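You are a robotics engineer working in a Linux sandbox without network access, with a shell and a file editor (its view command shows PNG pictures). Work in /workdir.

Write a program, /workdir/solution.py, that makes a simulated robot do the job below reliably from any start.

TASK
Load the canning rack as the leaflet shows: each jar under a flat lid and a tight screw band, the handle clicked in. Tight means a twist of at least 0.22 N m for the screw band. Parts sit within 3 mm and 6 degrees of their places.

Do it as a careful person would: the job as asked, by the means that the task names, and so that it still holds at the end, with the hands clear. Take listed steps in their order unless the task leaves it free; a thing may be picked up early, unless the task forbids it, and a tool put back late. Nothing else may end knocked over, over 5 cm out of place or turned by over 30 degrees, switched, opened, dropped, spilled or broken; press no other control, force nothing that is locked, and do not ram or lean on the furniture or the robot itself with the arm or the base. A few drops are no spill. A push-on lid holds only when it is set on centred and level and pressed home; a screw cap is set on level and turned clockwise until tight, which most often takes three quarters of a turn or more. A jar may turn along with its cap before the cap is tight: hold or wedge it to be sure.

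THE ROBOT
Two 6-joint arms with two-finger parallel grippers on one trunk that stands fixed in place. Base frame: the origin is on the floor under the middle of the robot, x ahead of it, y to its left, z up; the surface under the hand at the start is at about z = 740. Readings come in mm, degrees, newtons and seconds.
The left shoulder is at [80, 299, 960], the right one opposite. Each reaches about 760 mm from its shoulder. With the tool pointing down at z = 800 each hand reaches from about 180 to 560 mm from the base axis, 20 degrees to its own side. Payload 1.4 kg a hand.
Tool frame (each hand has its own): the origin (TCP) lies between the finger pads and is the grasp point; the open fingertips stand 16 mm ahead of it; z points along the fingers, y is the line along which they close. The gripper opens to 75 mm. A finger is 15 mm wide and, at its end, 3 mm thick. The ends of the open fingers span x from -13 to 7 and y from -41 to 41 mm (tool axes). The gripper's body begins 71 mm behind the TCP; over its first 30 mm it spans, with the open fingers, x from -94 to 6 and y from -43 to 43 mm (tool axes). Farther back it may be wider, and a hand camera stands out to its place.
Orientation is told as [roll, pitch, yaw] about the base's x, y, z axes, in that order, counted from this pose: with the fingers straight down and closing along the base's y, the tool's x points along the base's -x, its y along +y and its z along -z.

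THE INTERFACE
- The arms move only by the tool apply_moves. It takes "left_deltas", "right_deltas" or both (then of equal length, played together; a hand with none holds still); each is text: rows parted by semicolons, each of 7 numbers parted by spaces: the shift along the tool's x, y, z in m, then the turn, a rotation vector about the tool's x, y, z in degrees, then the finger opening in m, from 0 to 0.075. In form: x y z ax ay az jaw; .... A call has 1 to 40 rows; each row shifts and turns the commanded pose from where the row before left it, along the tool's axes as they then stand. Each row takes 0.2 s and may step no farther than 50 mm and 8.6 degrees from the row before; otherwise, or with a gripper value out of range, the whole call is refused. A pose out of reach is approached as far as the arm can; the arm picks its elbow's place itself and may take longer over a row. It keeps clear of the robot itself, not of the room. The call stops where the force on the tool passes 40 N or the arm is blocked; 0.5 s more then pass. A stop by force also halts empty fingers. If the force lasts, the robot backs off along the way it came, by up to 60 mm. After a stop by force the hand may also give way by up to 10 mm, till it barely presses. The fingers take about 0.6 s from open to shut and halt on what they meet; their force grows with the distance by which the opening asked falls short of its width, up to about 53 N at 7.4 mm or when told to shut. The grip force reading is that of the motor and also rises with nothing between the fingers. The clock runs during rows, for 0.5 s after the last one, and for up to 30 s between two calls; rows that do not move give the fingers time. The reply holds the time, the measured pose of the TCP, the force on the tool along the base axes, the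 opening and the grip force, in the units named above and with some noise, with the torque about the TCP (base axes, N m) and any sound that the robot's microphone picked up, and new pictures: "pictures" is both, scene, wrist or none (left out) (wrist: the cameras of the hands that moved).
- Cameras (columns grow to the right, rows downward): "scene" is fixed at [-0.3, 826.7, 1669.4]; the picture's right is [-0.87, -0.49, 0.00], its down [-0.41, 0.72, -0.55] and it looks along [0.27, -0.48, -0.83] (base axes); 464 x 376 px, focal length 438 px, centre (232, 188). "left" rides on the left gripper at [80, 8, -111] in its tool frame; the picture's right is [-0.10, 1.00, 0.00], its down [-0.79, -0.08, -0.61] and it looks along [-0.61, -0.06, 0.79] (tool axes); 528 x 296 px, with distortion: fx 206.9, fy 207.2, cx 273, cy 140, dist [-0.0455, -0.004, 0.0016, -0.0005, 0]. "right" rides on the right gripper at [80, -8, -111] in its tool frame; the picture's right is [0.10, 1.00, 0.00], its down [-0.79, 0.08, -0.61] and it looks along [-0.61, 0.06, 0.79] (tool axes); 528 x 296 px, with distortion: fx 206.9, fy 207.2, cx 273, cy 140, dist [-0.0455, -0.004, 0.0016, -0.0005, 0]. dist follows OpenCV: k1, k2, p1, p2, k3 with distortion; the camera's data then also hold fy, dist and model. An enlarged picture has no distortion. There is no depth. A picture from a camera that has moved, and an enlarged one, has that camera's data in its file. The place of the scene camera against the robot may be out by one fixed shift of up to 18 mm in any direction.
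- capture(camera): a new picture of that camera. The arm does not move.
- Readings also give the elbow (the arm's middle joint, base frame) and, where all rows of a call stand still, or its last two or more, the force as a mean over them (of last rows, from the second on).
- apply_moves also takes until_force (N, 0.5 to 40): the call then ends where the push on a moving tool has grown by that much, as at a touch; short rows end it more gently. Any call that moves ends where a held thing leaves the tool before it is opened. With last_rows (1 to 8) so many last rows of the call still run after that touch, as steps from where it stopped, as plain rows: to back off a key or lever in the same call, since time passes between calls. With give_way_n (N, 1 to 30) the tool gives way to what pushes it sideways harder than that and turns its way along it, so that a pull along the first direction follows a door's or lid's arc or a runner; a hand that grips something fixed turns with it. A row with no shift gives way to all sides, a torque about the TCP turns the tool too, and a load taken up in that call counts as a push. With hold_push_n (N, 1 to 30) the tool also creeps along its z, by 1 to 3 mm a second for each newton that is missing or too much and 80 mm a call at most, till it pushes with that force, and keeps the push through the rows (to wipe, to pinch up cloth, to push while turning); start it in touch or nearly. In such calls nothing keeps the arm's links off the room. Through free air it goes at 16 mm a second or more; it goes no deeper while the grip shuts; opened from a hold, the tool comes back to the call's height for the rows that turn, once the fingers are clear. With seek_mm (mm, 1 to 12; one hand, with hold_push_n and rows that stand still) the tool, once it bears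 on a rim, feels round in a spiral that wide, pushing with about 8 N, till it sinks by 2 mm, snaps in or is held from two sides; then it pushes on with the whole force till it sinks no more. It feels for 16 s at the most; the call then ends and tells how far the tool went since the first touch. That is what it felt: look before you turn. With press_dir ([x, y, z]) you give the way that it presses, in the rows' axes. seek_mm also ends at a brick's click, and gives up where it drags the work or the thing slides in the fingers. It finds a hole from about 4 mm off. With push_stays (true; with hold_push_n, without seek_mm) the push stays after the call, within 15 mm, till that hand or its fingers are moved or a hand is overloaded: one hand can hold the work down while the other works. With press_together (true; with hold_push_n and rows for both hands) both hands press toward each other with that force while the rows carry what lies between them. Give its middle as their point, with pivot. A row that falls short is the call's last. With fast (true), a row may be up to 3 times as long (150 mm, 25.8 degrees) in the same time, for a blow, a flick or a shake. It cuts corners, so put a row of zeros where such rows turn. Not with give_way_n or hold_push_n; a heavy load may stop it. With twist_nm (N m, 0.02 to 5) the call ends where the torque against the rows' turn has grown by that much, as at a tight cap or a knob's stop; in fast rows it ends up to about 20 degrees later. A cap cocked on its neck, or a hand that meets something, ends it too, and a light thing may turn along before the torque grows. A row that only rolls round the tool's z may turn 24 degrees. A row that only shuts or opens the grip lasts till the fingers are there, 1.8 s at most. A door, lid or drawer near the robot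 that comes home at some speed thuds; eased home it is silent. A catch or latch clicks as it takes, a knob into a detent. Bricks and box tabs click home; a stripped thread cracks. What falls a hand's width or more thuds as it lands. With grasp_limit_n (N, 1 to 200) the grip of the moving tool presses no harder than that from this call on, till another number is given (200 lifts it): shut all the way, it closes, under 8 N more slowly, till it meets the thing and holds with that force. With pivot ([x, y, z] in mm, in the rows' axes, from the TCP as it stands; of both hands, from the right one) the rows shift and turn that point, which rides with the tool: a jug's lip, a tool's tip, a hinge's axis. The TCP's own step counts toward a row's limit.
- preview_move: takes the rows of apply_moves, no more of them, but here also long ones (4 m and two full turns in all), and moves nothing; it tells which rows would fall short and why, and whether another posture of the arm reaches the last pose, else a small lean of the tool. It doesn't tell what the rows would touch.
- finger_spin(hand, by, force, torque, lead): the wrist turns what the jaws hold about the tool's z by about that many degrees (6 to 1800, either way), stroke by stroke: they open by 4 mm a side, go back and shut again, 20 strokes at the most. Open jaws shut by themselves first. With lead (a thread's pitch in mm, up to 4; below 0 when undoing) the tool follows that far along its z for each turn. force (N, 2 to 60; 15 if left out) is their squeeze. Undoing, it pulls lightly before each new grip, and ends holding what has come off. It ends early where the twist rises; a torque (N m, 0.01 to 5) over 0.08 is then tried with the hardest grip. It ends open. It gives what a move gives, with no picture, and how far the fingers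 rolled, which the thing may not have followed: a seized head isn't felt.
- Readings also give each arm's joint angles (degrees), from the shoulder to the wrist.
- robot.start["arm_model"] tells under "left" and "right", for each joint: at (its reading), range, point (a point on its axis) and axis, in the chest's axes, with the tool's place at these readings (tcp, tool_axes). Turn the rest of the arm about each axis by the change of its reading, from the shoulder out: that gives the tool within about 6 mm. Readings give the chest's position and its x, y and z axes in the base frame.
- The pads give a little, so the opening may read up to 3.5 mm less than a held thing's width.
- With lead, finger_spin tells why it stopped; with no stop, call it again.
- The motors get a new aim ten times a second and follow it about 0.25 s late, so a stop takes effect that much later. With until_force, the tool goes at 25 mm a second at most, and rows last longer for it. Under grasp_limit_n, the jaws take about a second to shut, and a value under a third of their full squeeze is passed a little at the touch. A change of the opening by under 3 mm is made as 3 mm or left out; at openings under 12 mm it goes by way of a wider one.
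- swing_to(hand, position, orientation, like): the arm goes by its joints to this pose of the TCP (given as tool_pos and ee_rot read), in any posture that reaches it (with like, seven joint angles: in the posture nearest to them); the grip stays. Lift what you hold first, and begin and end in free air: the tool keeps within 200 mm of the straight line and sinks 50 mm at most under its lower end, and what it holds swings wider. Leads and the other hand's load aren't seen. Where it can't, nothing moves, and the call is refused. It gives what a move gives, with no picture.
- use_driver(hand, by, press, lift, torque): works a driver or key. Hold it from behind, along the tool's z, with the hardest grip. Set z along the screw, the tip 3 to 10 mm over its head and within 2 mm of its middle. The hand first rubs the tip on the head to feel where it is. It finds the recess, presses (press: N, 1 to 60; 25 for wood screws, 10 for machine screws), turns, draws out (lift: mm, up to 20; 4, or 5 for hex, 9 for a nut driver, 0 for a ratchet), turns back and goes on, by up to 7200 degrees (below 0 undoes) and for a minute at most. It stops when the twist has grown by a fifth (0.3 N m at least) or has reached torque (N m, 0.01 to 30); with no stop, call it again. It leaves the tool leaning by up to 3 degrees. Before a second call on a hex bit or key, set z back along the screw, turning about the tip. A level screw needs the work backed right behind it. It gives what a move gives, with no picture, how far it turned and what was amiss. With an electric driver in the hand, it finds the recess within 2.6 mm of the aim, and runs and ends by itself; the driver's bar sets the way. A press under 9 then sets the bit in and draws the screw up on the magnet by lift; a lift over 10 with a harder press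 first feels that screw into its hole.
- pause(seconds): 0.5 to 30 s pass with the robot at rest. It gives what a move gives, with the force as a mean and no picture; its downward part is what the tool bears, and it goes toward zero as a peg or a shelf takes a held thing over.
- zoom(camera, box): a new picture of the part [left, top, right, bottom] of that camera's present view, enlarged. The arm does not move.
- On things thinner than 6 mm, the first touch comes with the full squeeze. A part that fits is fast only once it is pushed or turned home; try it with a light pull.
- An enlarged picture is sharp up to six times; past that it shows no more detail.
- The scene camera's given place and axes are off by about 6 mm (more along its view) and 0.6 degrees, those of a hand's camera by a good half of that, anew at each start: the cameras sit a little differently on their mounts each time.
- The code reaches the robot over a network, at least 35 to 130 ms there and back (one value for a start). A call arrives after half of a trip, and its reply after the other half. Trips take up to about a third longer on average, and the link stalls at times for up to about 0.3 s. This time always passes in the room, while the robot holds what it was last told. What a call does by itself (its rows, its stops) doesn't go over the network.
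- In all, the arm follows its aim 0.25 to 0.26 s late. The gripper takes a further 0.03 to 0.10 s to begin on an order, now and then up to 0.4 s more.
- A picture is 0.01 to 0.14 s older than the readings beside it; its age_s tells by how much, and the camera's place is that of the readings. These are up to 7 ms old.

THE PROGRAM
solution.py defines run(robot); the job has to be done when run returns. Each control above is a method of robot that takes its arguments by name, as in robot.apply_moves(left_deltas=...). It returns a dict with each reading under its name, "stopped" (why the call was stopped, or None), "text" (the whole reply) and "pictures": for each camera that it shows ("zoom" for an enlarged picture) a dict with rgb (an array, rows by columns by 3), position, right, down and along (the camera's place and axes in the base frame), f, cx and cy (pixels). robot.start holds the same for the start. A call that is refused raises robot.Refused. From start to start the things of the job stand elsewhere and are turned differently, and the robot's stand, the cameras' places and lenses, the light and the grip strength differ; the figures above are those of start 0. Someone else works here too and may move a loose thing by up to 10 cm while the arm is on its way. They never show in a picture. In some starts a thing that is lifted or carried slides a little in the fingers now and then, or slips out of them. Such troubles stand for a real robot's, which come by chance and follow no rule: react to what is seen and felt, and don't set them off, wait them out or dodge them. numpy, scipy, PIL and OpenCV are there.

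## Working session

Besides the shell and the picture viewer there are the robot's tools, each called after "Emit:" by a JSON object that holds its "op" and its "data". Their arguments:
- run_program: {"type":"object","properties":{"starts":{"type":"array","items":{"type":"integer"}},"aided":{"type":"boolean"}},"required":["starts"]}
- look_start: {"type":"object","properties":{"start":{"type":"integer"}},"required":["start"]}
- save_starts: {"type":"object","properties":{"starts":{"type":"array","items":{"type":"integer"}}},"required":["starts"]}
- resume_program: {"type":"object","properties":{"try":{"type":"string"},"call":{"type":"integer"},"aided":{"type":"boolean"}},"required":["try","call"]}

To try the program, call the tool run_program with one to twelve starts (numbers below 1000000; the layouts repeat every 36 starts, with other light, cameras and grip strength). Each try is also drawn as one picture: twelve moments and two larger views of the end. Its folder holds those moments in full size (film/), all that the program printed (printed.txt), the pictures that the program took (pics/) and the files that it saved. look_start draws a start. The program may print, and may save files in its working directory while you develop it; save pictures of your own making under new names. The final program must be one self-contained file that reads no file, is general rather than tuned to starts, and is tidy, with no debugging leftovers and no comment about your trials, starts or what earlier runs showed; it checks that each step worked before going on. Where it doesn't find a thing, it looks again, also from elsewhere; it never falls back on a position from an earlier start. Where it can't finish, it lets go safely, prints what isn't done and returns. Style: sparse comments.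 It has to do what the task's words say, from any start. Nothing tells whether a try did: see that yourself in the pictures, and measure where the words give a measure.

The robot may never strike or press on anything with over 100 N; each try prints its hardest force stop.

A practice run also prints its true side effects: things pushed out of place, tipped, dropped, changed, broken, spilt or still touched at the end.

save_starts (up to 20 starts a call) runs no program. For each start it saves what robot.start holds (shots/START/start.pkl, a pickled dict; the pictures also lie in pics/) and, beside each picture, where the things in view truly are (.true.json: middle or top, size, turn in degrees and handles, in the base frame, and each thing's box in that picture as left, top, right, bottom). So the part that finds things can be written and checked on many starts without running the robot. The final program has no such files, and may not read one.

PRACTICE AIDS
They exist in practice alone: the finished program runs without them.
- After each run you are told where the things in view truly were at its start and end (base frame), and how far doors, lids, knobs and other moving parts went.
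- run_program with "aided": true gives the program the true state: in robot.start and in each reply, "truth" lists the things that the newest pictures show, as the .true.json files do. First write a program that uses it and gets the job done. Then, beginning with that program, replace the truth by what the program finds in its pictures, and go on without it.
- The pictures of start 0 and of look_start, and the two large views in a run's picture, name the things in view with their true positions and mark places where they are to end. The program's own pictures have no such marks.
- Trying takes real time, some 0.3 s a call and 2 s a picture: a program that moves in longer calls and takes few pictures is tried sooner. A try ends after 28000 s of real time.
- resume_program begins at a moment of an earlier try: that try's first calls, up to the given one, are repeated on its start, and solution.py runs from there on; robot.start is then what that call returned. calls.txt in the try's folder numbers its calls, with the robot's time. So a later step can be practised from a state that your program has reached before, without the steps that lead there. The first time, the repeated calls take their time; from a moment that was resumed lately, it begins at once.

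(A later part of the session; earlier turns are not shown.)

Emit:
{"op": "run_program", "data": {"starts": [0,6,10], "aided": true}}

```text
start 0: the program ran to its end; ended at 304 s after 200 calls; force stops 0; side effects: none; picture: runs/017_start0/film.png
truly, at the start (base frame, mm): canning rack middle [404.0, 290.0, 759.0], turned -88.0 degrees; filled jelly jar middle [262.0, 701.0, 787.0], turned 49.0 degrees; flat jar lid middle [268.0, 80.0, 770.0], turned 180.0 degrees; filled jelly jar middle [273.0, 593.0, 787.0], turned -125.0 degrees; flat jar lid middle [268.0, -10.0, 770.0], turned 180.0 degrees; filled jelly jar middle [295.0, 499.0, 787.0], turned -10.0 degrees; flat jar lid middle [268.0, -100.0, 770.0], turned 180.0 degrees; filled jelly jar middle [403.0, 739.0, 787.0], turned 65.0 degrees; flat jar lid middle [352.0, 80.0, 770.0], turned 180.0 degrees; filled jelly jar middle [418.0, 625.0, 787.0], turned -91.0 degrees; flat jar lid middle [352.0, -10.0, 770.0], turned 180.0 degrees; filled jelly jar middle [380.0, 511.0, 787.0], turned 75.0 degrees; flat jar lid middle [352.0, -100.0, 770.0], turned 180.0 degrees; screw band middle [436.0, 80.0, 757.0], turned -180.0 degrees; screw band middle [357.0, 28.0, 757.0], turned 122.0 degrees; screw band middle [393.0, -95.0, 757.0], turned -131.0 degrees
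truly, at the end (base frame, mm): canning rack middle [320.0, 281.0, 759.0], turned -92.0 degrees; filled jelly jar middle [262.0, 701.0, 787.0], turned 49.0 degrees; flat jar lid middle [243.0, 52.0, 752.0], turned -177.0 degrees; filled jelly jar middle [243.0, 243.0, 784.0], turned 170.0 degrees; flat jar lid middle [268.0, -10.0, 770.0], turned 180.0 degrees; filled jelly jar middle [245.0, 405.0, 768.0], turned -40.0 degrees; flat jar lid middle [268.0, -100.0, 770.0], turned 180.0 degrees; filled jelly jar middle [403.0, 739.0, 787.0], turned 65.0 degrees; flat jar lid middle [352.0, 80.0, 770.0], turned -180.0 degrees; filled jelly jar middle [418.0, 625.0, 787.0], turned -91.0 degrees; flat jar lid middle [352.0, -10.0, 770.0], turned 180.0 degrees; filled jelly jar middle [380.0, 511.0, 787.0], turned 75.0 degrees; flat jar lid middle [352.0, -100.0, 770.0], turned 180.0 degrees; screw band middle [436.0, 80.0, 757.0], turned -180.0 degrees; screw band middle [357.0, 28.0, 757.0], turned 122.0 degrees; screw band middle [393.0, -95.0, 757.0], turned -131.0 degrees
load_jar (2,) Failed('the jar is not where it was')
load_jar (3,) Failed('review')
load_lid (2,) Failed('the fingers missed the lid')
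load_lid (3,) Failed('the lid is not where it was')

start 6: the program ran to its end; ended at 397 s after 270 calls; force stops 0; side effects: none; picture: runs/017_start6/film.png
truly, at the start (base frame, mm): canning rack middle [476.0, 185.0, 759.0], turned -98.0 degrees; filled jelly jar middle [298.0, 604.0, 787.0], turned -38.0 degrees; flat jar lid middle [318.0, -20.0, 770.0], turned 180.0 degrees; filled jelly jar middle [331.0, 497.0, 787.0], turned -132.0 degrees; flat jar lid middle [318.0, -110.0, 770.0], turned 180.0 degrees; filled jelly jar middle [300.0, 394.0, 787.0], turned 84.0 degrees; flat jar lid middle [318.0, -200.0, 770.0], turned 180.0 degrees; filled jelly jar middle [471.0, 621.0, 787.0], turned -55.0 degrees; flat jar lid middle [402.0, -20.0, 770.0], turned 180.0 degrees; filled jelly jar middle [431.0, 493.0, 787.0], turned 18.0 degrees; flat jar lid middle [402.0, -110.0, 770.0], turned 180.0 degrees; filled jelly jar middle [427.0, 403.0, 787.0], turned 68.0 degrees; flat jar lid middle [402.0, -200.0, 770.0], turned 180.0 degrees; screw band middle [550.0, -11.0, 757.0], turned 14.0 degrees; screw band middle [443.0, -114.0, 757.0], turned -59.0 degrees; screw band middle [486.0, -200.0, 757.0], turned 180.0 degrees
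truly, at the end (base frame, mm): canning rack middle [476.0, 185.0, 759.0], turned -98.0 degrees; filled jelly jar middle [298.0, 604.0, 787.0], turned -38.0 degrees; flat jar lid middle [411.0, 237.0, 821.0], turned -139.0 degrees; filled jelly jar middle [396.0, 155.0, 784.0], turned 168.0 degrees; flat jar lid middle [318.0, -110.0, 770.0], turned 180.0 degrees; filled jelly jar middle [411.0, 237.0, 784.0], turned 54.0 degrees; flat jar lid middle [318.0, -200.0, 770.0], turned 180.0 degrees; filled jelly jar middle [471.0, 621.0, 787.0], turned -55.0 degrees; flat jar lid middle [396.0, 154.0, 821.0], turned -160.0 degrees; filled jelly jar middle [431.0, 493.0, 787.0], turned 18.0 degrees; flat jar lid middle [402.0, -110.0, 770.0], turned 180.0 degrees; filled jelly jar middle [427.0, 403.0, 787.0], turned 68.0 degrees; flat jar lid middle [402.0, -200.0, 770.0], turned 180.0 degrees; screw band middle [550.0, -11.0, 757.0], turned 14.0 degrees; screw band middle [443.0, -114.0, 757.0], turned -59.0 degrees; screw band middle [486.0, -200.0, 757.0], turned 180.0 degrees

start 10: the program ran to its end; ended at 282 s after 190 calls; force stops 0; side effects: none; picture: runs/017_start10/film.png
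truly, at the start (base frame, mm): canning rack middle [452.0, 184.0, 759.0], turned 7.0 degrees; filled jelly jar middle [247.0, 592.0, 787.0], turned -50.0 degrees; flat jar lid middle [268.0, -20.0, 770.0], turned 180.0 degrees; filled jelly jar middle [464.0, 596.0, 787.0], turned -87.0 degrees; flat jar lid middle [268.0, -110.0, 770.0], turned 180.0 degrees; filled jelly jar middle [282.0, 399.0, 787.0], turned -79.0 degrees; flat jar lid middle [268.0, -200.0, 770.0], turned 180.0 degrees; filled jelly jar middle [377.0, 686.0, 767.0], turned -174.0 degrees; flat jar lid middle [352.0, -20.0, 770.0], turned 180.0 degrees; filled jelly jar middle [412.0, 500.0, 787.0], turned 7.0 degrees; flat jar lid middle [352.0, -110.0, 770.0], turned 180.0 degrees; filled jelly jar middle [382.0, 401.0, 787.0], turned 71.0 degrees; flat jar lid middle [352.0, -200.0, 770.0], turned 180.0 degrees; screw band middle [410.0, -12.0, 757.0], turned 37.0 degrees; screw band middle [436.0, -110.0, 757.0], turned 180.0 degrees; screw band middle [436.0, -200.0, 757.0], turned 180.0 degrees
truly, at the end (base frame, mm): canning rack middle [452.0, 184.0, 759.0], turned 7.0 degrees; filled jelly jar middle [247.0, 592.0, 787.0], turned -50.0 degrees; flat jar lid middle [368.0, 173.0, 821.0], turned -145.0 degrees; filled jelly jar middle [464.0, 596.0, 787.0], turned -87.0 degrees; flat jar lid middle [268.0, -110.0, 770.0], turned 180.0 degrees; filled jelly jar middle [368.0, 174.0, 784.0], turned -125.0 degrees; flat jar lid middle [268.0, -200.0, 770.0], turned 180.0 degrees; filled jelly jar middle [377.0, 686.0, 767.0], turned -174.0 degrees; flat jar lid middle [352.0, -20.0, 770.0], turned 180.0 degrees; filled jelly jar middle [412.0, 500.0, 787.0], turned 7.0 degrees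; flat jar lid middle [352.0, -110.0, 770.0], turned 180.0 degrees; filled jelly jar middle [399.0, 252.0, 784.0], turned 47.0 degrees; flat jar lid middle [352.0, -200.0, 770.0], turned 180.0 degrees; screw band middle [410.0, -12.0, 757.0], turned 37.0 degrees; screw band middle [436.0, -110.0, 757.0], turned 180.0 degrees; screw band middle [436.0, -200.0, 757.0], turned 180.0 degrees
load_lid (2,) Failed('the lid is not where it was')
```

```bash
cd /workdir; ls runs | tail -8; ls dev; wc -l dev/m_*.py; for s in 0 6 10; do echo "=== $s"; wc -l runs/017_start$s/notes.txt; done
```

```text
016_start18
016_start2
016_start4
016_start6
016_start7
017_start0
017_start10
017_start6
D16.pkl
M16.pkl
M17.pkl
a1.py
a2.py
a3.py
a4.py
a5.py
a6.py
a7.py
a8.py
a9.py
b1.py
b10.py
b2.py
b3.py
b4.py
b5.py
b6.py
b7.py
b8.py
b9.py
c1.py
c2.py
c3.py
c4.py
c5.py
c6.py
c7.py
c8.py
c9.py
cal.pkl
cal0.py
cam0.py
cmd.py
cmdat.py
d1.py
d2.py
d3.py
d4.py
data.py
exp1.py
exp10.py
exp11.py
exp2.py
exp3.py
exp4.py
exp5.py
exp6.py
exp7.py
exp8.py
exp9.py
kin.py
kin0.py
logwrap.py
m_arm.py
m_cal.py
m_core.py
m_dev.py
m_geo.py
m_job.py
m_vis.py
m_work.py
mk.sh
old
pl.py
pnp0.py
rows.pkl
rs.py
sheet.png
sheet.py
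t1.py
tools.py
  260 dev/m_arm.py
   38 dev/m_cal.py
  416 dev/m_core.py
   60 dev/m_dev.py
  136 dev/m_geo.py
  239 dev/m_job.py
  395 dev/m_vis.py
  389 dev/m_work.py
 1933 total
=== 0
119 runs/017_start0/notes.txt
=== 6
126 runs/017_start6/notes.txt
=== 10
130 runs/017_start10/notes.txt
```

```bash
cd /workdir/dev; cat m_geo.py m_vis.py
```

```text
import copy
import itertools
from dataclasses import dataclass

import cv2
import numpy as np
from scipy import ndimage
from scipy.optimize import least_squares
from scipy.spatial.transform import Rotation

TABLE, BOARD = 740.0, 750.0
PLATE = TABLE + 7.0
SIDE = {"left": 1, "right": -1}
DOWN = np.diag([-1.0, 1.0, -1.0])
UP = np.array([0.0, 0.0, 1.0])
Q_LOW = np.array([-148.0, -88, 2, -88, 2, -118])
Q_HIGH = np.array([173.0, 118, 175, 88, 178, 118])


# ---------------------------------------------------------------- geometry

def rx(deg):
    c, s = np.cos(np.radians(deg)), np.sin(np.radians(deg))
    return np.array([[1, 0, 0], [0, c, -s], [0, s, c]])


def ry(deg):
    c, s = np.cos(np.radians(deg)), np.sin(np.radians(deg))
    return np.array([[c, 0, s], [0, 1, 0], [-s, 0, c]])


def rz(deg):
    c, s = np.cos(np.radians(deg)), np.sin(np.radians(deg))
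    return np.array([[c, -s, 0], [s, c, 0], [0, 0, 1]])


def rot(vector):
    return cv2.Rodrigues(np.radians(np.asarray(vector, float)))[0]


def rotvec(matrix):
    return Rotation.from_matrix(matrix).as_rotvec(degrees=True)


def polar(radius, deg, z=0.0):
    return np.array([radius * np.cos(np.radians(deg)), radius * np.sin(np.radians(deg)), z])


def bearing(v):
    return float(np.degrees(np.arctan2(v[1], v[0])))


def wrap(deg, period=360.0):
    return (deg + period / 2) % period - period / 2


def flat(v):
    return np.hypot(np.asarray(v)[..., 0], np.asarray(v)[..., 1])


def lean_of(axis):
    return float(np.degrees(np.arccos(np.clip(axis[2], -1, 1))))


def levelling(axis):
    """The least turn that sets an axis upright."""
    return rot(np.cross(axis, UP) * lean_of(axis) / (flat(axis) + 1e-9))


def circle(radius, z=0.0, step=30.0):
    a = np.radians(np.arange(0, 360, step))
    return np.c_[radius * np.cos(a), radius * np.sin(a), np.full(len(a), z)]


def at_height(p, z):
    return np.array([p[0], p[1], z], float)


def tool(yaw, tilt):
    """Tool axes with a level closing line, the fingers leaning forward by tilt."""
    return rz(yaw) @ ry(-tilt) @ DOWN


def chain(side, q):
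    """Joint origins, joint axes, link mass centres and the tool pose."""
    r1 = rz(-side * q[0])
    r2 = r1 @ ry(q[1])
    r3 = r2 @ ry(q[2] - 90)
    r4 = r3 @ ry(q[3] - 90)
    r5 = r4 @ rx(side * (q[4] - 90))
    r6 = r5 @ rz(side * q[5]) @ DOWN
    base = np.array([60.0, 300.0 * side, 960.0])
    shoulder = base + 20 * r1[:, 0]
    elbow = shoulder + 264 * r2[:, 2]
    wrist = elbow + r3 @ [245, 0, 60]
    hand = wrist - 74 * r4[:, 2]
    origins = np.array([base, shoulder, elbow, wrist, hand, hand])
    axes = np.array([-side * UP, r1[:, 1], r1[:, 1], r1[:, 1], side * r4[:, 0], side * r5[:, 2]])
    centres = np.array([base, shoulder + 130 * r2[:, 2], elbow + r3 @ [120, 0, 55],
                        wrist - 55 * r4[:, 2], hand, hand + r6 @ [15, 0, 80]])
    return origins, axes, centres, hand + r6 @ [44, 0, 166.33], r6


def forward(side, q):
    return chain(side, q)[3:]


def inverse(side, p, axes):
    w = p - axes @ [44, 0, 166.33] - [60, 300 * side, 960]
    turn = bearing(w)
    m = rz(-turn) @ axes @ DOWN
    pitch = np.arctan2(m[0, 2], m[2, 2])
    u, v = flat(w) - 20 + 74 * np.sin(pitch), w[2] + 74 * np.cos(pitch)
    upper, fore = 264.0, np.hypot(245, 60)
    bend = np.arccos(np.clip((u * u + v * v - upper ** 2 - fore ** 2) / (2 * upper * fore), -1, 1))
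    q2 = np.arctan2(u, v) - np.arctan2(fore * np.sin(bend), upper + fore * np.cos(bend))
    q3 = bend + np.arctan2(60, 245)
    return np.degrees([-side * np.radians(turn), q2, q3, pitch - q2 - q3 + np.pi,
                       np.pi / 2 - side * np.arcsin(np.clip(m[1, 2], -1, 1)),
                       side * np.arctan2(m[1, 0], m[1, 1])])


def wrench_torques(side, q, force, moment=(0, 0, 0)):
    """Joint torques (N m) that balance a push and a twist exerted by the tool."""
    origins, axes, _, p, _ = chain(side, q)
    return (np.cross(axes, p - origins) @ force) / 1000 + axes @ moment


def weight_torques(side, q):
    origins, axes, centres, _, _ = chain(side, q)
    mass = np.array([0, 1.47, 0.98, 0.47, 0.4, 0.6])
    moments = np.cumsum((mass[:, None] * centres)[::-1], 0)[::-1]
    lever = moments - np.cumsum(mass[::-1])[::-1, None] * origins
    return (axes[:, 0] * lever[:, 1] - axes[:, 1] * lever[:, 0]) * 9.81e-3


# ---------------------------------------------------------------- cameras

def tones(rgb):
    """Brightness, redness and yellowness, in which edges count alike in shade and in glare."""
    r, g, b = np.moveaxis(np.log(np.asarray(rgb, np.float32) + 12), -1, 0)
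    return np.stack([(r + g + b) / 3, 1.4 * (r - g), 1.4 * (g - b)], -1)


class View:
    """A picture with its lens and its place in the room."""

    def __init__(self, picture, p, axes):
        self.rgb, self.blurred = picture["rgb"], {}
        self.p, self.axes = p, axes
        self.focal = np.array([picture["f"], picture.get("fy", picture["f"])])
        self.dist = np.array(picture.get("dist", np.zeros(5)), float)
        self.centre = np.array([picture["cx"], picture["cy"]]) - (0.95 if self.dist.any() else 0.5)
        self.open = np.zeros(self.rgb.shape[:2], np.uint8)
        self.open[2:-2, 2:-2] = 1

    def placed(self, p, axes):
        other = copy.copy(self)
        other.p, other.axes = p, axes
        return other

    def project(self, points):
        c = (np.asarray(points, float) - self.p) @ self.axes
        depth = np.maximum(c[..., 2], 1e-3)
        x, y = np.clip(c[..., 0] / depth, -1.9, 1.9), np.clip(c[..., 1] / depth, -1.1, 1.1)
        k1, k2, p1, p2, k3 = self.dist
        r2 = x * x + y * y
        gain = 1 + r2 * (k1 + r2 * (k2 + r2 * k3))
        return np.stack([x * gain + 2 * p1 * x * y + p2 * (r2 + 2 * x * x),
                         y * gain + p1 * (r2 + 2 * y * y) + 2 * p2 * x * y], -1) * self.focal + self.centre

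    def scale(self, point):
        return self.focal[0] / np.linalg.norm(point - self.p)

    def without(self, *solids):
        """The same view, blind where these convex clouds of points stand."""
        other = copy.copy(self)
        other.open = self.open.copy()
        for points in solids:
            cv2.fillConvexPoly(other.open, cv2.convexHull(np.rint(self.project(points)).astype(np.int32)), 0)
        return other

    def free(self, pixels):
        h, w = self.open.shape
        at = np.rint(pixels).astype(int)
        return self.open[at[..., 1].clip(0, h - 1), at[..., 0].clip(0, w - 1)] > 0

    def sample(self, pixels, blur=0.0):
        if blur not in self.blurred:
            image = self.rgb.astype(np.float32)
            self.blurred[blur] = cv2.GaussianBlur(image, (0, 0), blur) if blur else image
        uv = np.asarray(pixels, np.float32)
        return cv2.remap(self.blurred[blur], uv[..., 0], uv[..., 1], cv2.INTER_LINEAR, borderMode=cv2.BORDER_REPLICATE)

    def footprint(self, z):
        """Middle and half width of what the picture shows well on a level."""
        grid = at_height(self.p, z) + lattice(20, 420, 420, 0)
        grid = grid[self.free(self.project(grid)) & (flat(grid - self.p) < 1.5 * (self.p[2] - z))]
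        low, high = (grid.min(0), grid.max(0)) if len(grid) else (at_height(self.p, z),) * 2
        return (low + high) / 2, int((high - low).max() / 2 + 20)

    def from_above(self, centre, half, step=1.0, axes=np.eye(3)):
        """The picture as seen square on to a plane through centre, and where it is valid."""
        g = np.arange(-half, half + step / 2, step)
        grid = centre + g[:, None, None] * axes[:, 0] + g[None, :, None] * axes[:, 1]
        pixels = self.project(grid)
        blur = round(0.3 * step * self.scale(centre), 1)
        return self.sample(pixels, blur if blur > 0.4 else 0.0), self.free(pixels), grid


def peaks(score, size, least):
    i, j = np.nonzero((score == ndimage.maximum_filter(score, size)) & (score > least))
    order = np.argsort(-score[i, j])
    return i[order], j[order]


# ---------------------------------------------------------------- outlines

def normals_of(view, points, tangents):
    pixels = view.project(points)
    along = view.project(points + 0.01 * tangents) - pixels
    return pixels, along[..., ::-1] * [1, -1] / (np.linalg.norm(along, axis=-1, keepdims=True) + 1e-12)


def find_edges(view, pixels, normals, reach, weights):
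    """Offsets along the normals to the best edges nearby, and how clear they are."""
    offsets = np.arange(-reach - 1, reach + 1.1, 0.5)
    grid = pixels[:, None] + offsets[None, :, None] * normals[:, None]
    along = normals[:, ::-1] * [-1, 1]
    colour = sum(view.sample(grid + s * along[:, None], 0.7) for s in (-2, -1, 0, 1, 2)) / 5
    t = tones(colour) * weights
    steps = np.linalg.norm(t[:, 4:] - t[:, :-4], axis=-1) * view.free(grid[:, 2:-2])
    offsets, rows = offsets[2:-2], np.arange(len(pixels))
    k = np.clip((steps * np.exp(-0.5 * (offsets / reach) ** 2)).argmax(1), 2, len(offsets) - 3)
    # the edge lies where the colour itself is half way, not its logarithm
    window = colour[rows[:, None], k[:, None] + np.arange(-2, 7)]
    change = window[:, -1] - window[:, 0]
    share = ((window - window[:, :1]) * change[:, None]).sum(-1) / ((change ** 2).sum(-1)[:, None] + 1e-6)
    shift = np.clip(0.5 * (4.5 - share.clip(0, 1).sum(1)), -1, 1)
    return offsets[k] + shift, np.clip(steps[rows, k] / 0.2 - 0.25, 0, 1)


def fit_edges(view, edges, centre, axes, spread, weights):
    """Place and axes of a thing whose edges lie within 3 mm of the guess, and the share of them that is seen."""
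    prior, scale, x = np.array(spread, float), view.scale(centre), np.zeros(5)

    def turned(v):
        return axes @ rot([v[3], v[4], 0])

    for reach in (3.0 * scale, 2.0 * scale, 1.2 * scale, 3, 2.5):
        def outline(v):
            return centre + v[:3] + edges[0] @ turned(v).T

        pixels, normals = normals_of(view, outline(x), edges[1] @ turned(x).T)
        slopes = np.array([((view.project(outline(x + 0.1 * e)) - pixels) * normals).sum(1) / 0.1 for e in np.eye(5)]).T
        found, clear = find_edges(view, pixels, normals, max(reach, 2.5), weights)
        step, noise = np.zeros(5), 0.6 + 0.3 * scale
        for width in np.geomspace(max(reach, 2), max(reach / 4, 0.6), 6):
            weight = clear / (1 + ((found - slopes @ step) / width) ** 2) ** 2 / noise ** 2
            step = np.linalg.solve(slopes.T * weight @ slopes + np.diag(prior ** -2),
                                   slopes.T @ (weight * found) - x / prior ** 2)
        x = x + step
    hits = (np.abs(found - slopes @ step) < 0.7 + 0.1 * scale) & (clear > 0.2)
    return centre + x[:3], turned(x), hits.sum() / max(view.free(pixels).sum(), 0.7 * len(hits))


def along_line(corners, count):
    t = (np.arange(count)[:, None] + 0.5) / count
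    points = np.concatenate([a + t * (b - a) for a, b in zip(corners, corners[1:])])
    return points, np.repeat(np.diff(corners, axis=0), count, 0)


def silhouette(view, profile, centre, axes):
    """Evenly spread points and tangents round a convex turned shape, in its own axes."""
    cloud = np.concatenate([circle(r, z, 10) for r, z in profile])
    pixels = view.project(centre + cloud @ axes.T).astype(np.float32)
    hull = cv2.convexHull(pixels, returnPoints=False).ravel()
    hull = np.r_[hull, hull[0]]
    run = np.r_[0, np.cumsum(np.linalg.norm(np.diff(pixels[hull], axis=0), axis=1))]
    points = np.array([np.interp(np.arange(72) / 72 * run[-1], run, c) for c in cloud[hull].T]).T
    return points, np.roll(points, -1, 0) - np.roll(points, 1, 0)


def contrast(view, edges, centres, axes, weights, most, gap=0.6):
    """For each of many places: how much more of a tone lies inside the outline than outside."""
    pixels, normals = normals_of(view, centres[:, None] + edges[0] @ axes.T, edges[1] @ axes.T)
    gap = 1 + gap * view.scale(centres.mean(0))
    step = (tones(view.sample(pixels - gap * normals, 1.0)) - tones(view.sample(pixels + gap * normals, 1.0))) @ weights
    seen = view.free(pixels)
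    return (step.clip(-most / 2, most) * seen).sum(1) / np.maximum(seen.sum(1), 0.8 * seen.shape[1]) / most


def lattice(step, *halves):
    return np.array(list(itertools.product(*(np.arange(-h, h + 0.01, step) for h in halves))))


# ---------------------------------------------------------------- jars, lids, bands and the handle

# Circles about the middle of a thing's top: radius, height, and how far a point may face the camera to show
OUTLINE = {
    "jar": [(20.7, -7.0, -1, 0.3), (21.5, 0.0, 0.6, 1)],
    "lid": [(24.5, 0.0, -1, 0.2), (24.5, -2.4, 0.2, 1)],
    "band": [(20.0, 0.0, -1, 1), (27.0, -0.3, -1, 0.1)],
}
RINGS = {"jar": (-6.0, [20.5]), "lid": (-1.0, [24.5]), "band": (0.0, [20.0, 27.0])}
TONE_WEIGHTS = {"jar": (0.5, 1.0, 0.3), "lid": (0.6, 1.0, 1.0), "band": (1.0, 1.0, 1.0)}
KNOB = [(10.0, 0.0), (12.5, -1.1), (13.6, -3.6), (13.6, -33.0), (12.5, -35.4), (10.0, -36.5)]
KNOB_TOP = 910.0
JELLY_TONE = (0.0, 0.6, -0.8)
JELLY = [(19.4, 30.0), (24.0, 19.0), (24.0, -27.0), (21.0, -31.0)]


def ring_kernel(radius):
    i, j = np.mgrid[-31:32, -31:32].astype(np.float32)
    weight = np.exp(-0.5 * ((np.hypot(i, j) - radius) / 0.8) ** 2)
    angle = 2 * np.arctan2(j, i)
    return np.array([weight * np.cos(angle), weight * np.sin(angle), weight]) / weight.sum()


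def ring_map(view, kind, centre, half, axes=np.eye(3)):
    """For each place round centre: how well the edges there run in this kind's circles."""
    height, radii = RINGS[kind]
    top, valid, grid = view.from_above(centre + height * axes[:, 2], half + 30, 1.0, axes)
    t = cv2.GaussianBlur(tones(top) * np.float32(TONE_WEIGHTS[kind]), (0, 0), 0.8)
    gi, gj = (cv2.Sobel(t, -1, *d) / 8 for d in ((0, 1), (1, 0)))
    power = (gi * gi + gj * gj).sum(-1) + 0.025 ** 2
    valid = ndimage.binary_erosion(valid, iterations=2).astype(np.float32)
    fields = [valid * (gi * gi - gj * gj).sum(-1) / power, valid * 2 * (gi * gj).sum(-1) / power, valid]
    kernel = sum(ring_kernel(r) for r in radii) / len(radii)
    a, b, seen = (cv2.filter2D(f, -1, k.astype(np.float32))[30:-30, 30:-30] for f, k in zip(fields, kernel))
    return (a + b) / np.maximum(seen, 0.7), grid[30:-30, 30:-30] - height * axes[:, 2]


def fit_round(view, kind, centre, depth, lean, axes=np.eye(3)):
    ring = circle(1.0, 0, 3)
    facing = ring @ polar(1, bearing((view.p - centre) @ axes))
    parts = [(ring[(facing >= low) & (facing <= high)], r, z) for r, z, low, high in OUTLINE[kind]]
    edges = np.concatenate([u * r + z * UP for u, r, z in parts]), np.concatenate([np.cross(UP, u) for u, _, _ in parts])
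    return fit_edges(view, edges, centre, axes, [20, 20, depth, lean, lean], TONE_WEIGHTS[kind])


def ring_tones(view, centre, axes, *radii):
    pixels = view.project(centre + np.concatenate([circle(r, 0, 12) for r in radii]) @ axes.T)
    seen = view.free(pixels)
    return np.median(tones(view.sample(pixels[None], 0.7))[0][seen if seen.any() else ~seen], 0)


def measure(view, kind, guess, within=12, depth=6.0, axes=np.eye(3)):
    """The best fit of a jar's, lid's or band's top near the guess: middle, axes and the share of edges seen."""
    best = guess, axes, 0.0
    leans = [np.zeros(3)] + [polar(16, a) for a in range(0, 360, 60)] * (kind != "jar")
    for lean in leans:
        plane = rot(lean) @ axes
        score, grid = ring_map(view, kind, guess, within, plane)
        for start in grid[peaks(score, 5, max(0.7 * score.max(), 0.2))][:2]:
            fit = fit_round(view, kind, start, depth, 0.01 if kind == "jar" else 8.0, plane)
            best = max(best, fit, key=lambda f: f[2])
        if best[2] > 0.8:
            break
    return best


def coloured_like(view, kind, centre, axes):
    centre = centre + RINGS[kind][0] * axes[:, 2]
    inner, rim, outer = (ring_tones(view, centre, axes, *radii) for radii in ((5, 10, 15), (22.5, 24), (33, 37)))
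    if kind == "jar":
        return inner[1] > 0.9 or (inner[0] > outer[0] - 0.2 and inner[1] > 0.08 and inner[2] < 0.25 + 0.2 * inner[1])
    if kind == "lid":
        return inner[1] < 0.45 and (min(inner[2], rim[2]) > 0.66 or (inner[0] > 5.2 and rim[2] > 0.28))
    return abs(rim[1]) < 0.28 and rim[2] < 0.38 and inner[2] < 0.75 and inner[0] < 5.3


def find_round(view, kind, z, allowed):
    """Merit and place of all that looks like this kind on a level."""
    score, grid = ring_map(view, kind, *view.footprint(z))
    found = []
    for i, j in list(zip(*peaks(score, 25, 0.3)))[:30]:
        if allowed(grid[i, j]) and coloured_like(view, kind, grid[i, j], np.eye(3)):
            centre, axes, share = measure(view, kind, grid[i, j], 3)
            if share > 0.6 and share * score[i, j] > 0.27 and coloured_like(view, kind, centre, axes):
                found.append((share * score[i, j], centre))
    return found


def blobs(view, z, weights, radius, least):
    """Places on a level where a tone stands out from what lies round it."""
    top, valid, grid = view.from_above(*view.footprint(z), 2.0)
    field, valid = tones(top) @ np.float32(weights), valid.astype(np.float32)
    near, far = (cv2.GaussianBlur(field * valid, (0, 0), s) / (cv2.GaussianBlur(valid, (0, 0), s) + 1e-3)
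                 for s in (radius / 4, radius))
    return grid[peaks((near - far) * valid, radius, least)][:5]


def measure_knob(view, guess, within=12, depth=4.0):
    edges = silhouette(view, KNOB, guess, np.eye(3))
    centres = guess + lattice(2.0, within, within, 0)
    merit = contrast(view, edges, centres, np.eye(3), [-1, 0, 0], 0.5)
    centre = centres[merit.argmax()]
    edges = silhouette(view, KNOB, centre, np.eye(3))
    centre, _, share = fit_edges(view, edges, centre, np.eye(3), [20, 20, depth, 0.01, 0.01], (1, 0.5, 0.5))
    inside = ring_tones(view, centre - 16 * UP, np.eye(3), 3, 7)
    return share * merit.max() * (np.abs(inside[1:]).max() < 0.25), centre


def find_knob(view, allowed):
    fits = [measure_knob(view, at_height(spot, KNOB_TOP), 16) for spot in blobs(view, KNOB_TOP - 16, (-1, 0, 0), 14, 0.2)
            if allowed(spot)]
    return [fit for fit in fits if fit[0] > 0.4]


def lying_axes(heading):
    return rz(heading) @ ry(90)


def measure_lying(view, guess, within=12):
    """Merit, middle and the mouth's heading of a jar on its side."""
    fits = []
    for heading in range(0, 360, 12):
        axes = lying_axes(heading)
        edges, centres = silhouette(view, JELLY, guess, axes), guess + lattice(3.0, within, within, 0)
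        merit = contrast(view, edges, centres, axes, JELLY_TONE, 0.25, 2.5)
        fits.append((merit.max(), centres[merit.argmax()], heading))
    first = max(fits, key=lambda f: f[0])
    other = max((f for f in fits if abs(wrap(f[2] - first[2])) > 140), key=lambda f: f[0])
    fits = []
    for _, centre, rough in (first, other):
        for heading in rough + np.arange(-9, 10, 3.0):
            axes = lying_axes(heading)
            edges, centres = silhouette(view, JELLY, centre, axes), centre + lattice(1.0, 3, 3, 0)
            merit = contrast(view, edges, centres, axes, JELLY_TONE, 0.25, 1.2)
            fits.append((merit.max(), centres[merit.argmax()], heading))
    return max(fits, key=lambda f: f[0])


def find_lying(view, allowed):
    fits = [measure_lying(view, spot) for spot in blobs(view, BOARD + 23, JELLY_TONE, 28, 0.1) if allowed(spot)]
    return [fit for fit in fits if fit[0] > 0.4]


# ---------------------------------------------------------------- the rack

RING_RADIUS = 85.0
HOLES = np.array([polar(r, 30 + 60 * k) for r in (40, 106) for k in range(6)]
                 + [polar(RING_RADIUS, 60 * k) + polar(12, 60 * k + 120 * j) for k in range(6) for j in range(3)])


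def rack_holes(rack):
    return HOLES @ rz(rack[2]).T + at_height(rack, PLATE)


def dark_spots(view, centre, half):
    top, valid, grid = view.from_above(at_height(centre, PLATE), half)
    smooth = cv2.GaussianBlur(np.log(top.mean(-1) + 25), (0, 0), 2.8)
    xx, yy, xy = (cv2.Sobel(smooth, -1, i, j) / 4 for i, j in ((2, 0), (0, 2), (1, 1)))
    e = ((xx + yy) / 2 - np.hypot((xx - yy) / 2, xy)) * 2.8 ** 2
    i, j = peaks(e, 7, 0.1)
    keep = ndimage.binary_erosion(valid, iterations=5)[i, j]
    i, j = i[keep], j[keep]
    di = (e[i - 1, j] - e[i + 1, j]) / (2 * (e[i - 1, j] - 2 * e[i, j] + e[i + 1, j]) - 1e-9)
    dj = (e[i, j - 1] - e[i, j + 1]) / (2 * (e[i, j - 1] - 2 * e[i, j] + e[i, j + 1]) - 1e-9)
    return grid[i, j] + np.c_[di, dj, 0 * di]


def vote_for_rack(spots, yaws, scales):
    best = (0.0, None, None)
    for yaw in yaws:
        for scale in scales:
            pattern = scale * HOLES @ rz(yaw).T
            votes = (spots[:, None, :2] - pattern[None, :, :2]).reshape(-1, 2)
            low = votes.min(0)
            cells = np.rint((votes - low) / 2).astype(int)
            tally = np.zeros(cells.max(0) + 1, np.float32)
            np.add.at(tally, tuple(cells.T), 1)
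            tally = cv2.GaussianBlur(tally, (7, 7), 1.3, borderType=cv2.BORDER_CONSTANT)
            peak = np.unravel_index(tally.argmax(), tally.shape)
            if tally[peak] > best[0]:
                centre = low + 2 * np.array(peak)
                best = (tally[peak], np.r_[centre, yaw], pattern + at_height(centre, PLATE))
    return best[1:]


def match_rack(view, centre, half, yaws):
    """Rough rack pose, hole numbers and hole pixels in a view whose own pose may be degrees off."""
    spots = dark_spots(view, centre, half)
    if len(spots) < 8:
        return None
    rack, expected = vote_for_rack(spots, yaws, (0.9, 0.95, 1.0, 1.05, 1.1))
    holes, fitted, x = rack_holes(rack), view, np.zeros(6)
    for tolerance in (6, 5, 3, 2):
        gaps = np.linalg.norm(spots[:, None] - expected[None], axis=-1)
        ids = np.nonzero(gaps.min(0) < tolerance)[0]
        if len(ids) < 8:
            return None
        pixels = fitted.project(spots[gaps.argmin(0)[ids]])

        def misfit(v):
            seen = view.placed(view.p + v[:3], rot(v[3:]) @ view.axes).project(holes[ids])
            return np.r_[(seen - pixels).ravel() / 0.3, v / [25, 25, 25, 5, 5, 5]]

        x = least_squares(misfit, x, loss="soft_l1").x
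        fitted = view.placed(view.p + x[:3], rot(x[3:]) @ view.axes)
        spots, expected = dark_spots(fitted, rack, 130), holes
        if len(spots) < 8:
            return None
    return (rack, ids, pixels) if len(ids) >= 13 else None


def track_rack(view, rack, within, turn):
    """The rack's pose near the given one, the plate's height, and how many holes tell so."""
    spots = dark_spots(view, rack, 125 + within)
    best = (0.0, None, None)
    for yaw in np.arange(-turn, turn + 0.1, 1.5):
        offsets = spots[:, None] - rack_holes(rack + [0, 0, yaw])[None]
        near = np.argwhere(flat(offsets) < within)
        shifts = offsets[tuple(near.T)]
        agree = np.exp(-(flat(shifts[:, None] - shifts[None]) / 2.5) ** 2)
        if len(near) and agree.sum(1).max() > best[0]:
            k = agree.sum(1).argmax()
            best = agree[k].sum(), near[agree[k] > 0.25], np.r_[shifts[k, :2], yaw, 0]
    if best[0] < 2:
        return rack, PLATE, 0
    pixels, scale = view.project(spots[best[1][:, 0]]), view.scale(at_height(rack, PLATE))

    def misfit(x):
        seen = view.project(rack_holes(rack + x[:3])[best[1][:, 1]] + x[3] * UP)
        return np.r_[(seen - pixels).ravel() / scale / 0.4, x[2] / turn, x[3] / 3]

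    fit = least_squares(misfit, best[2], loss="cauchy")
    return rack + fit.x[:3], PLATE + fit.x[3], int((flat(fit.fun[:-2].reshape(-1, 2)) < 3).sum())
```

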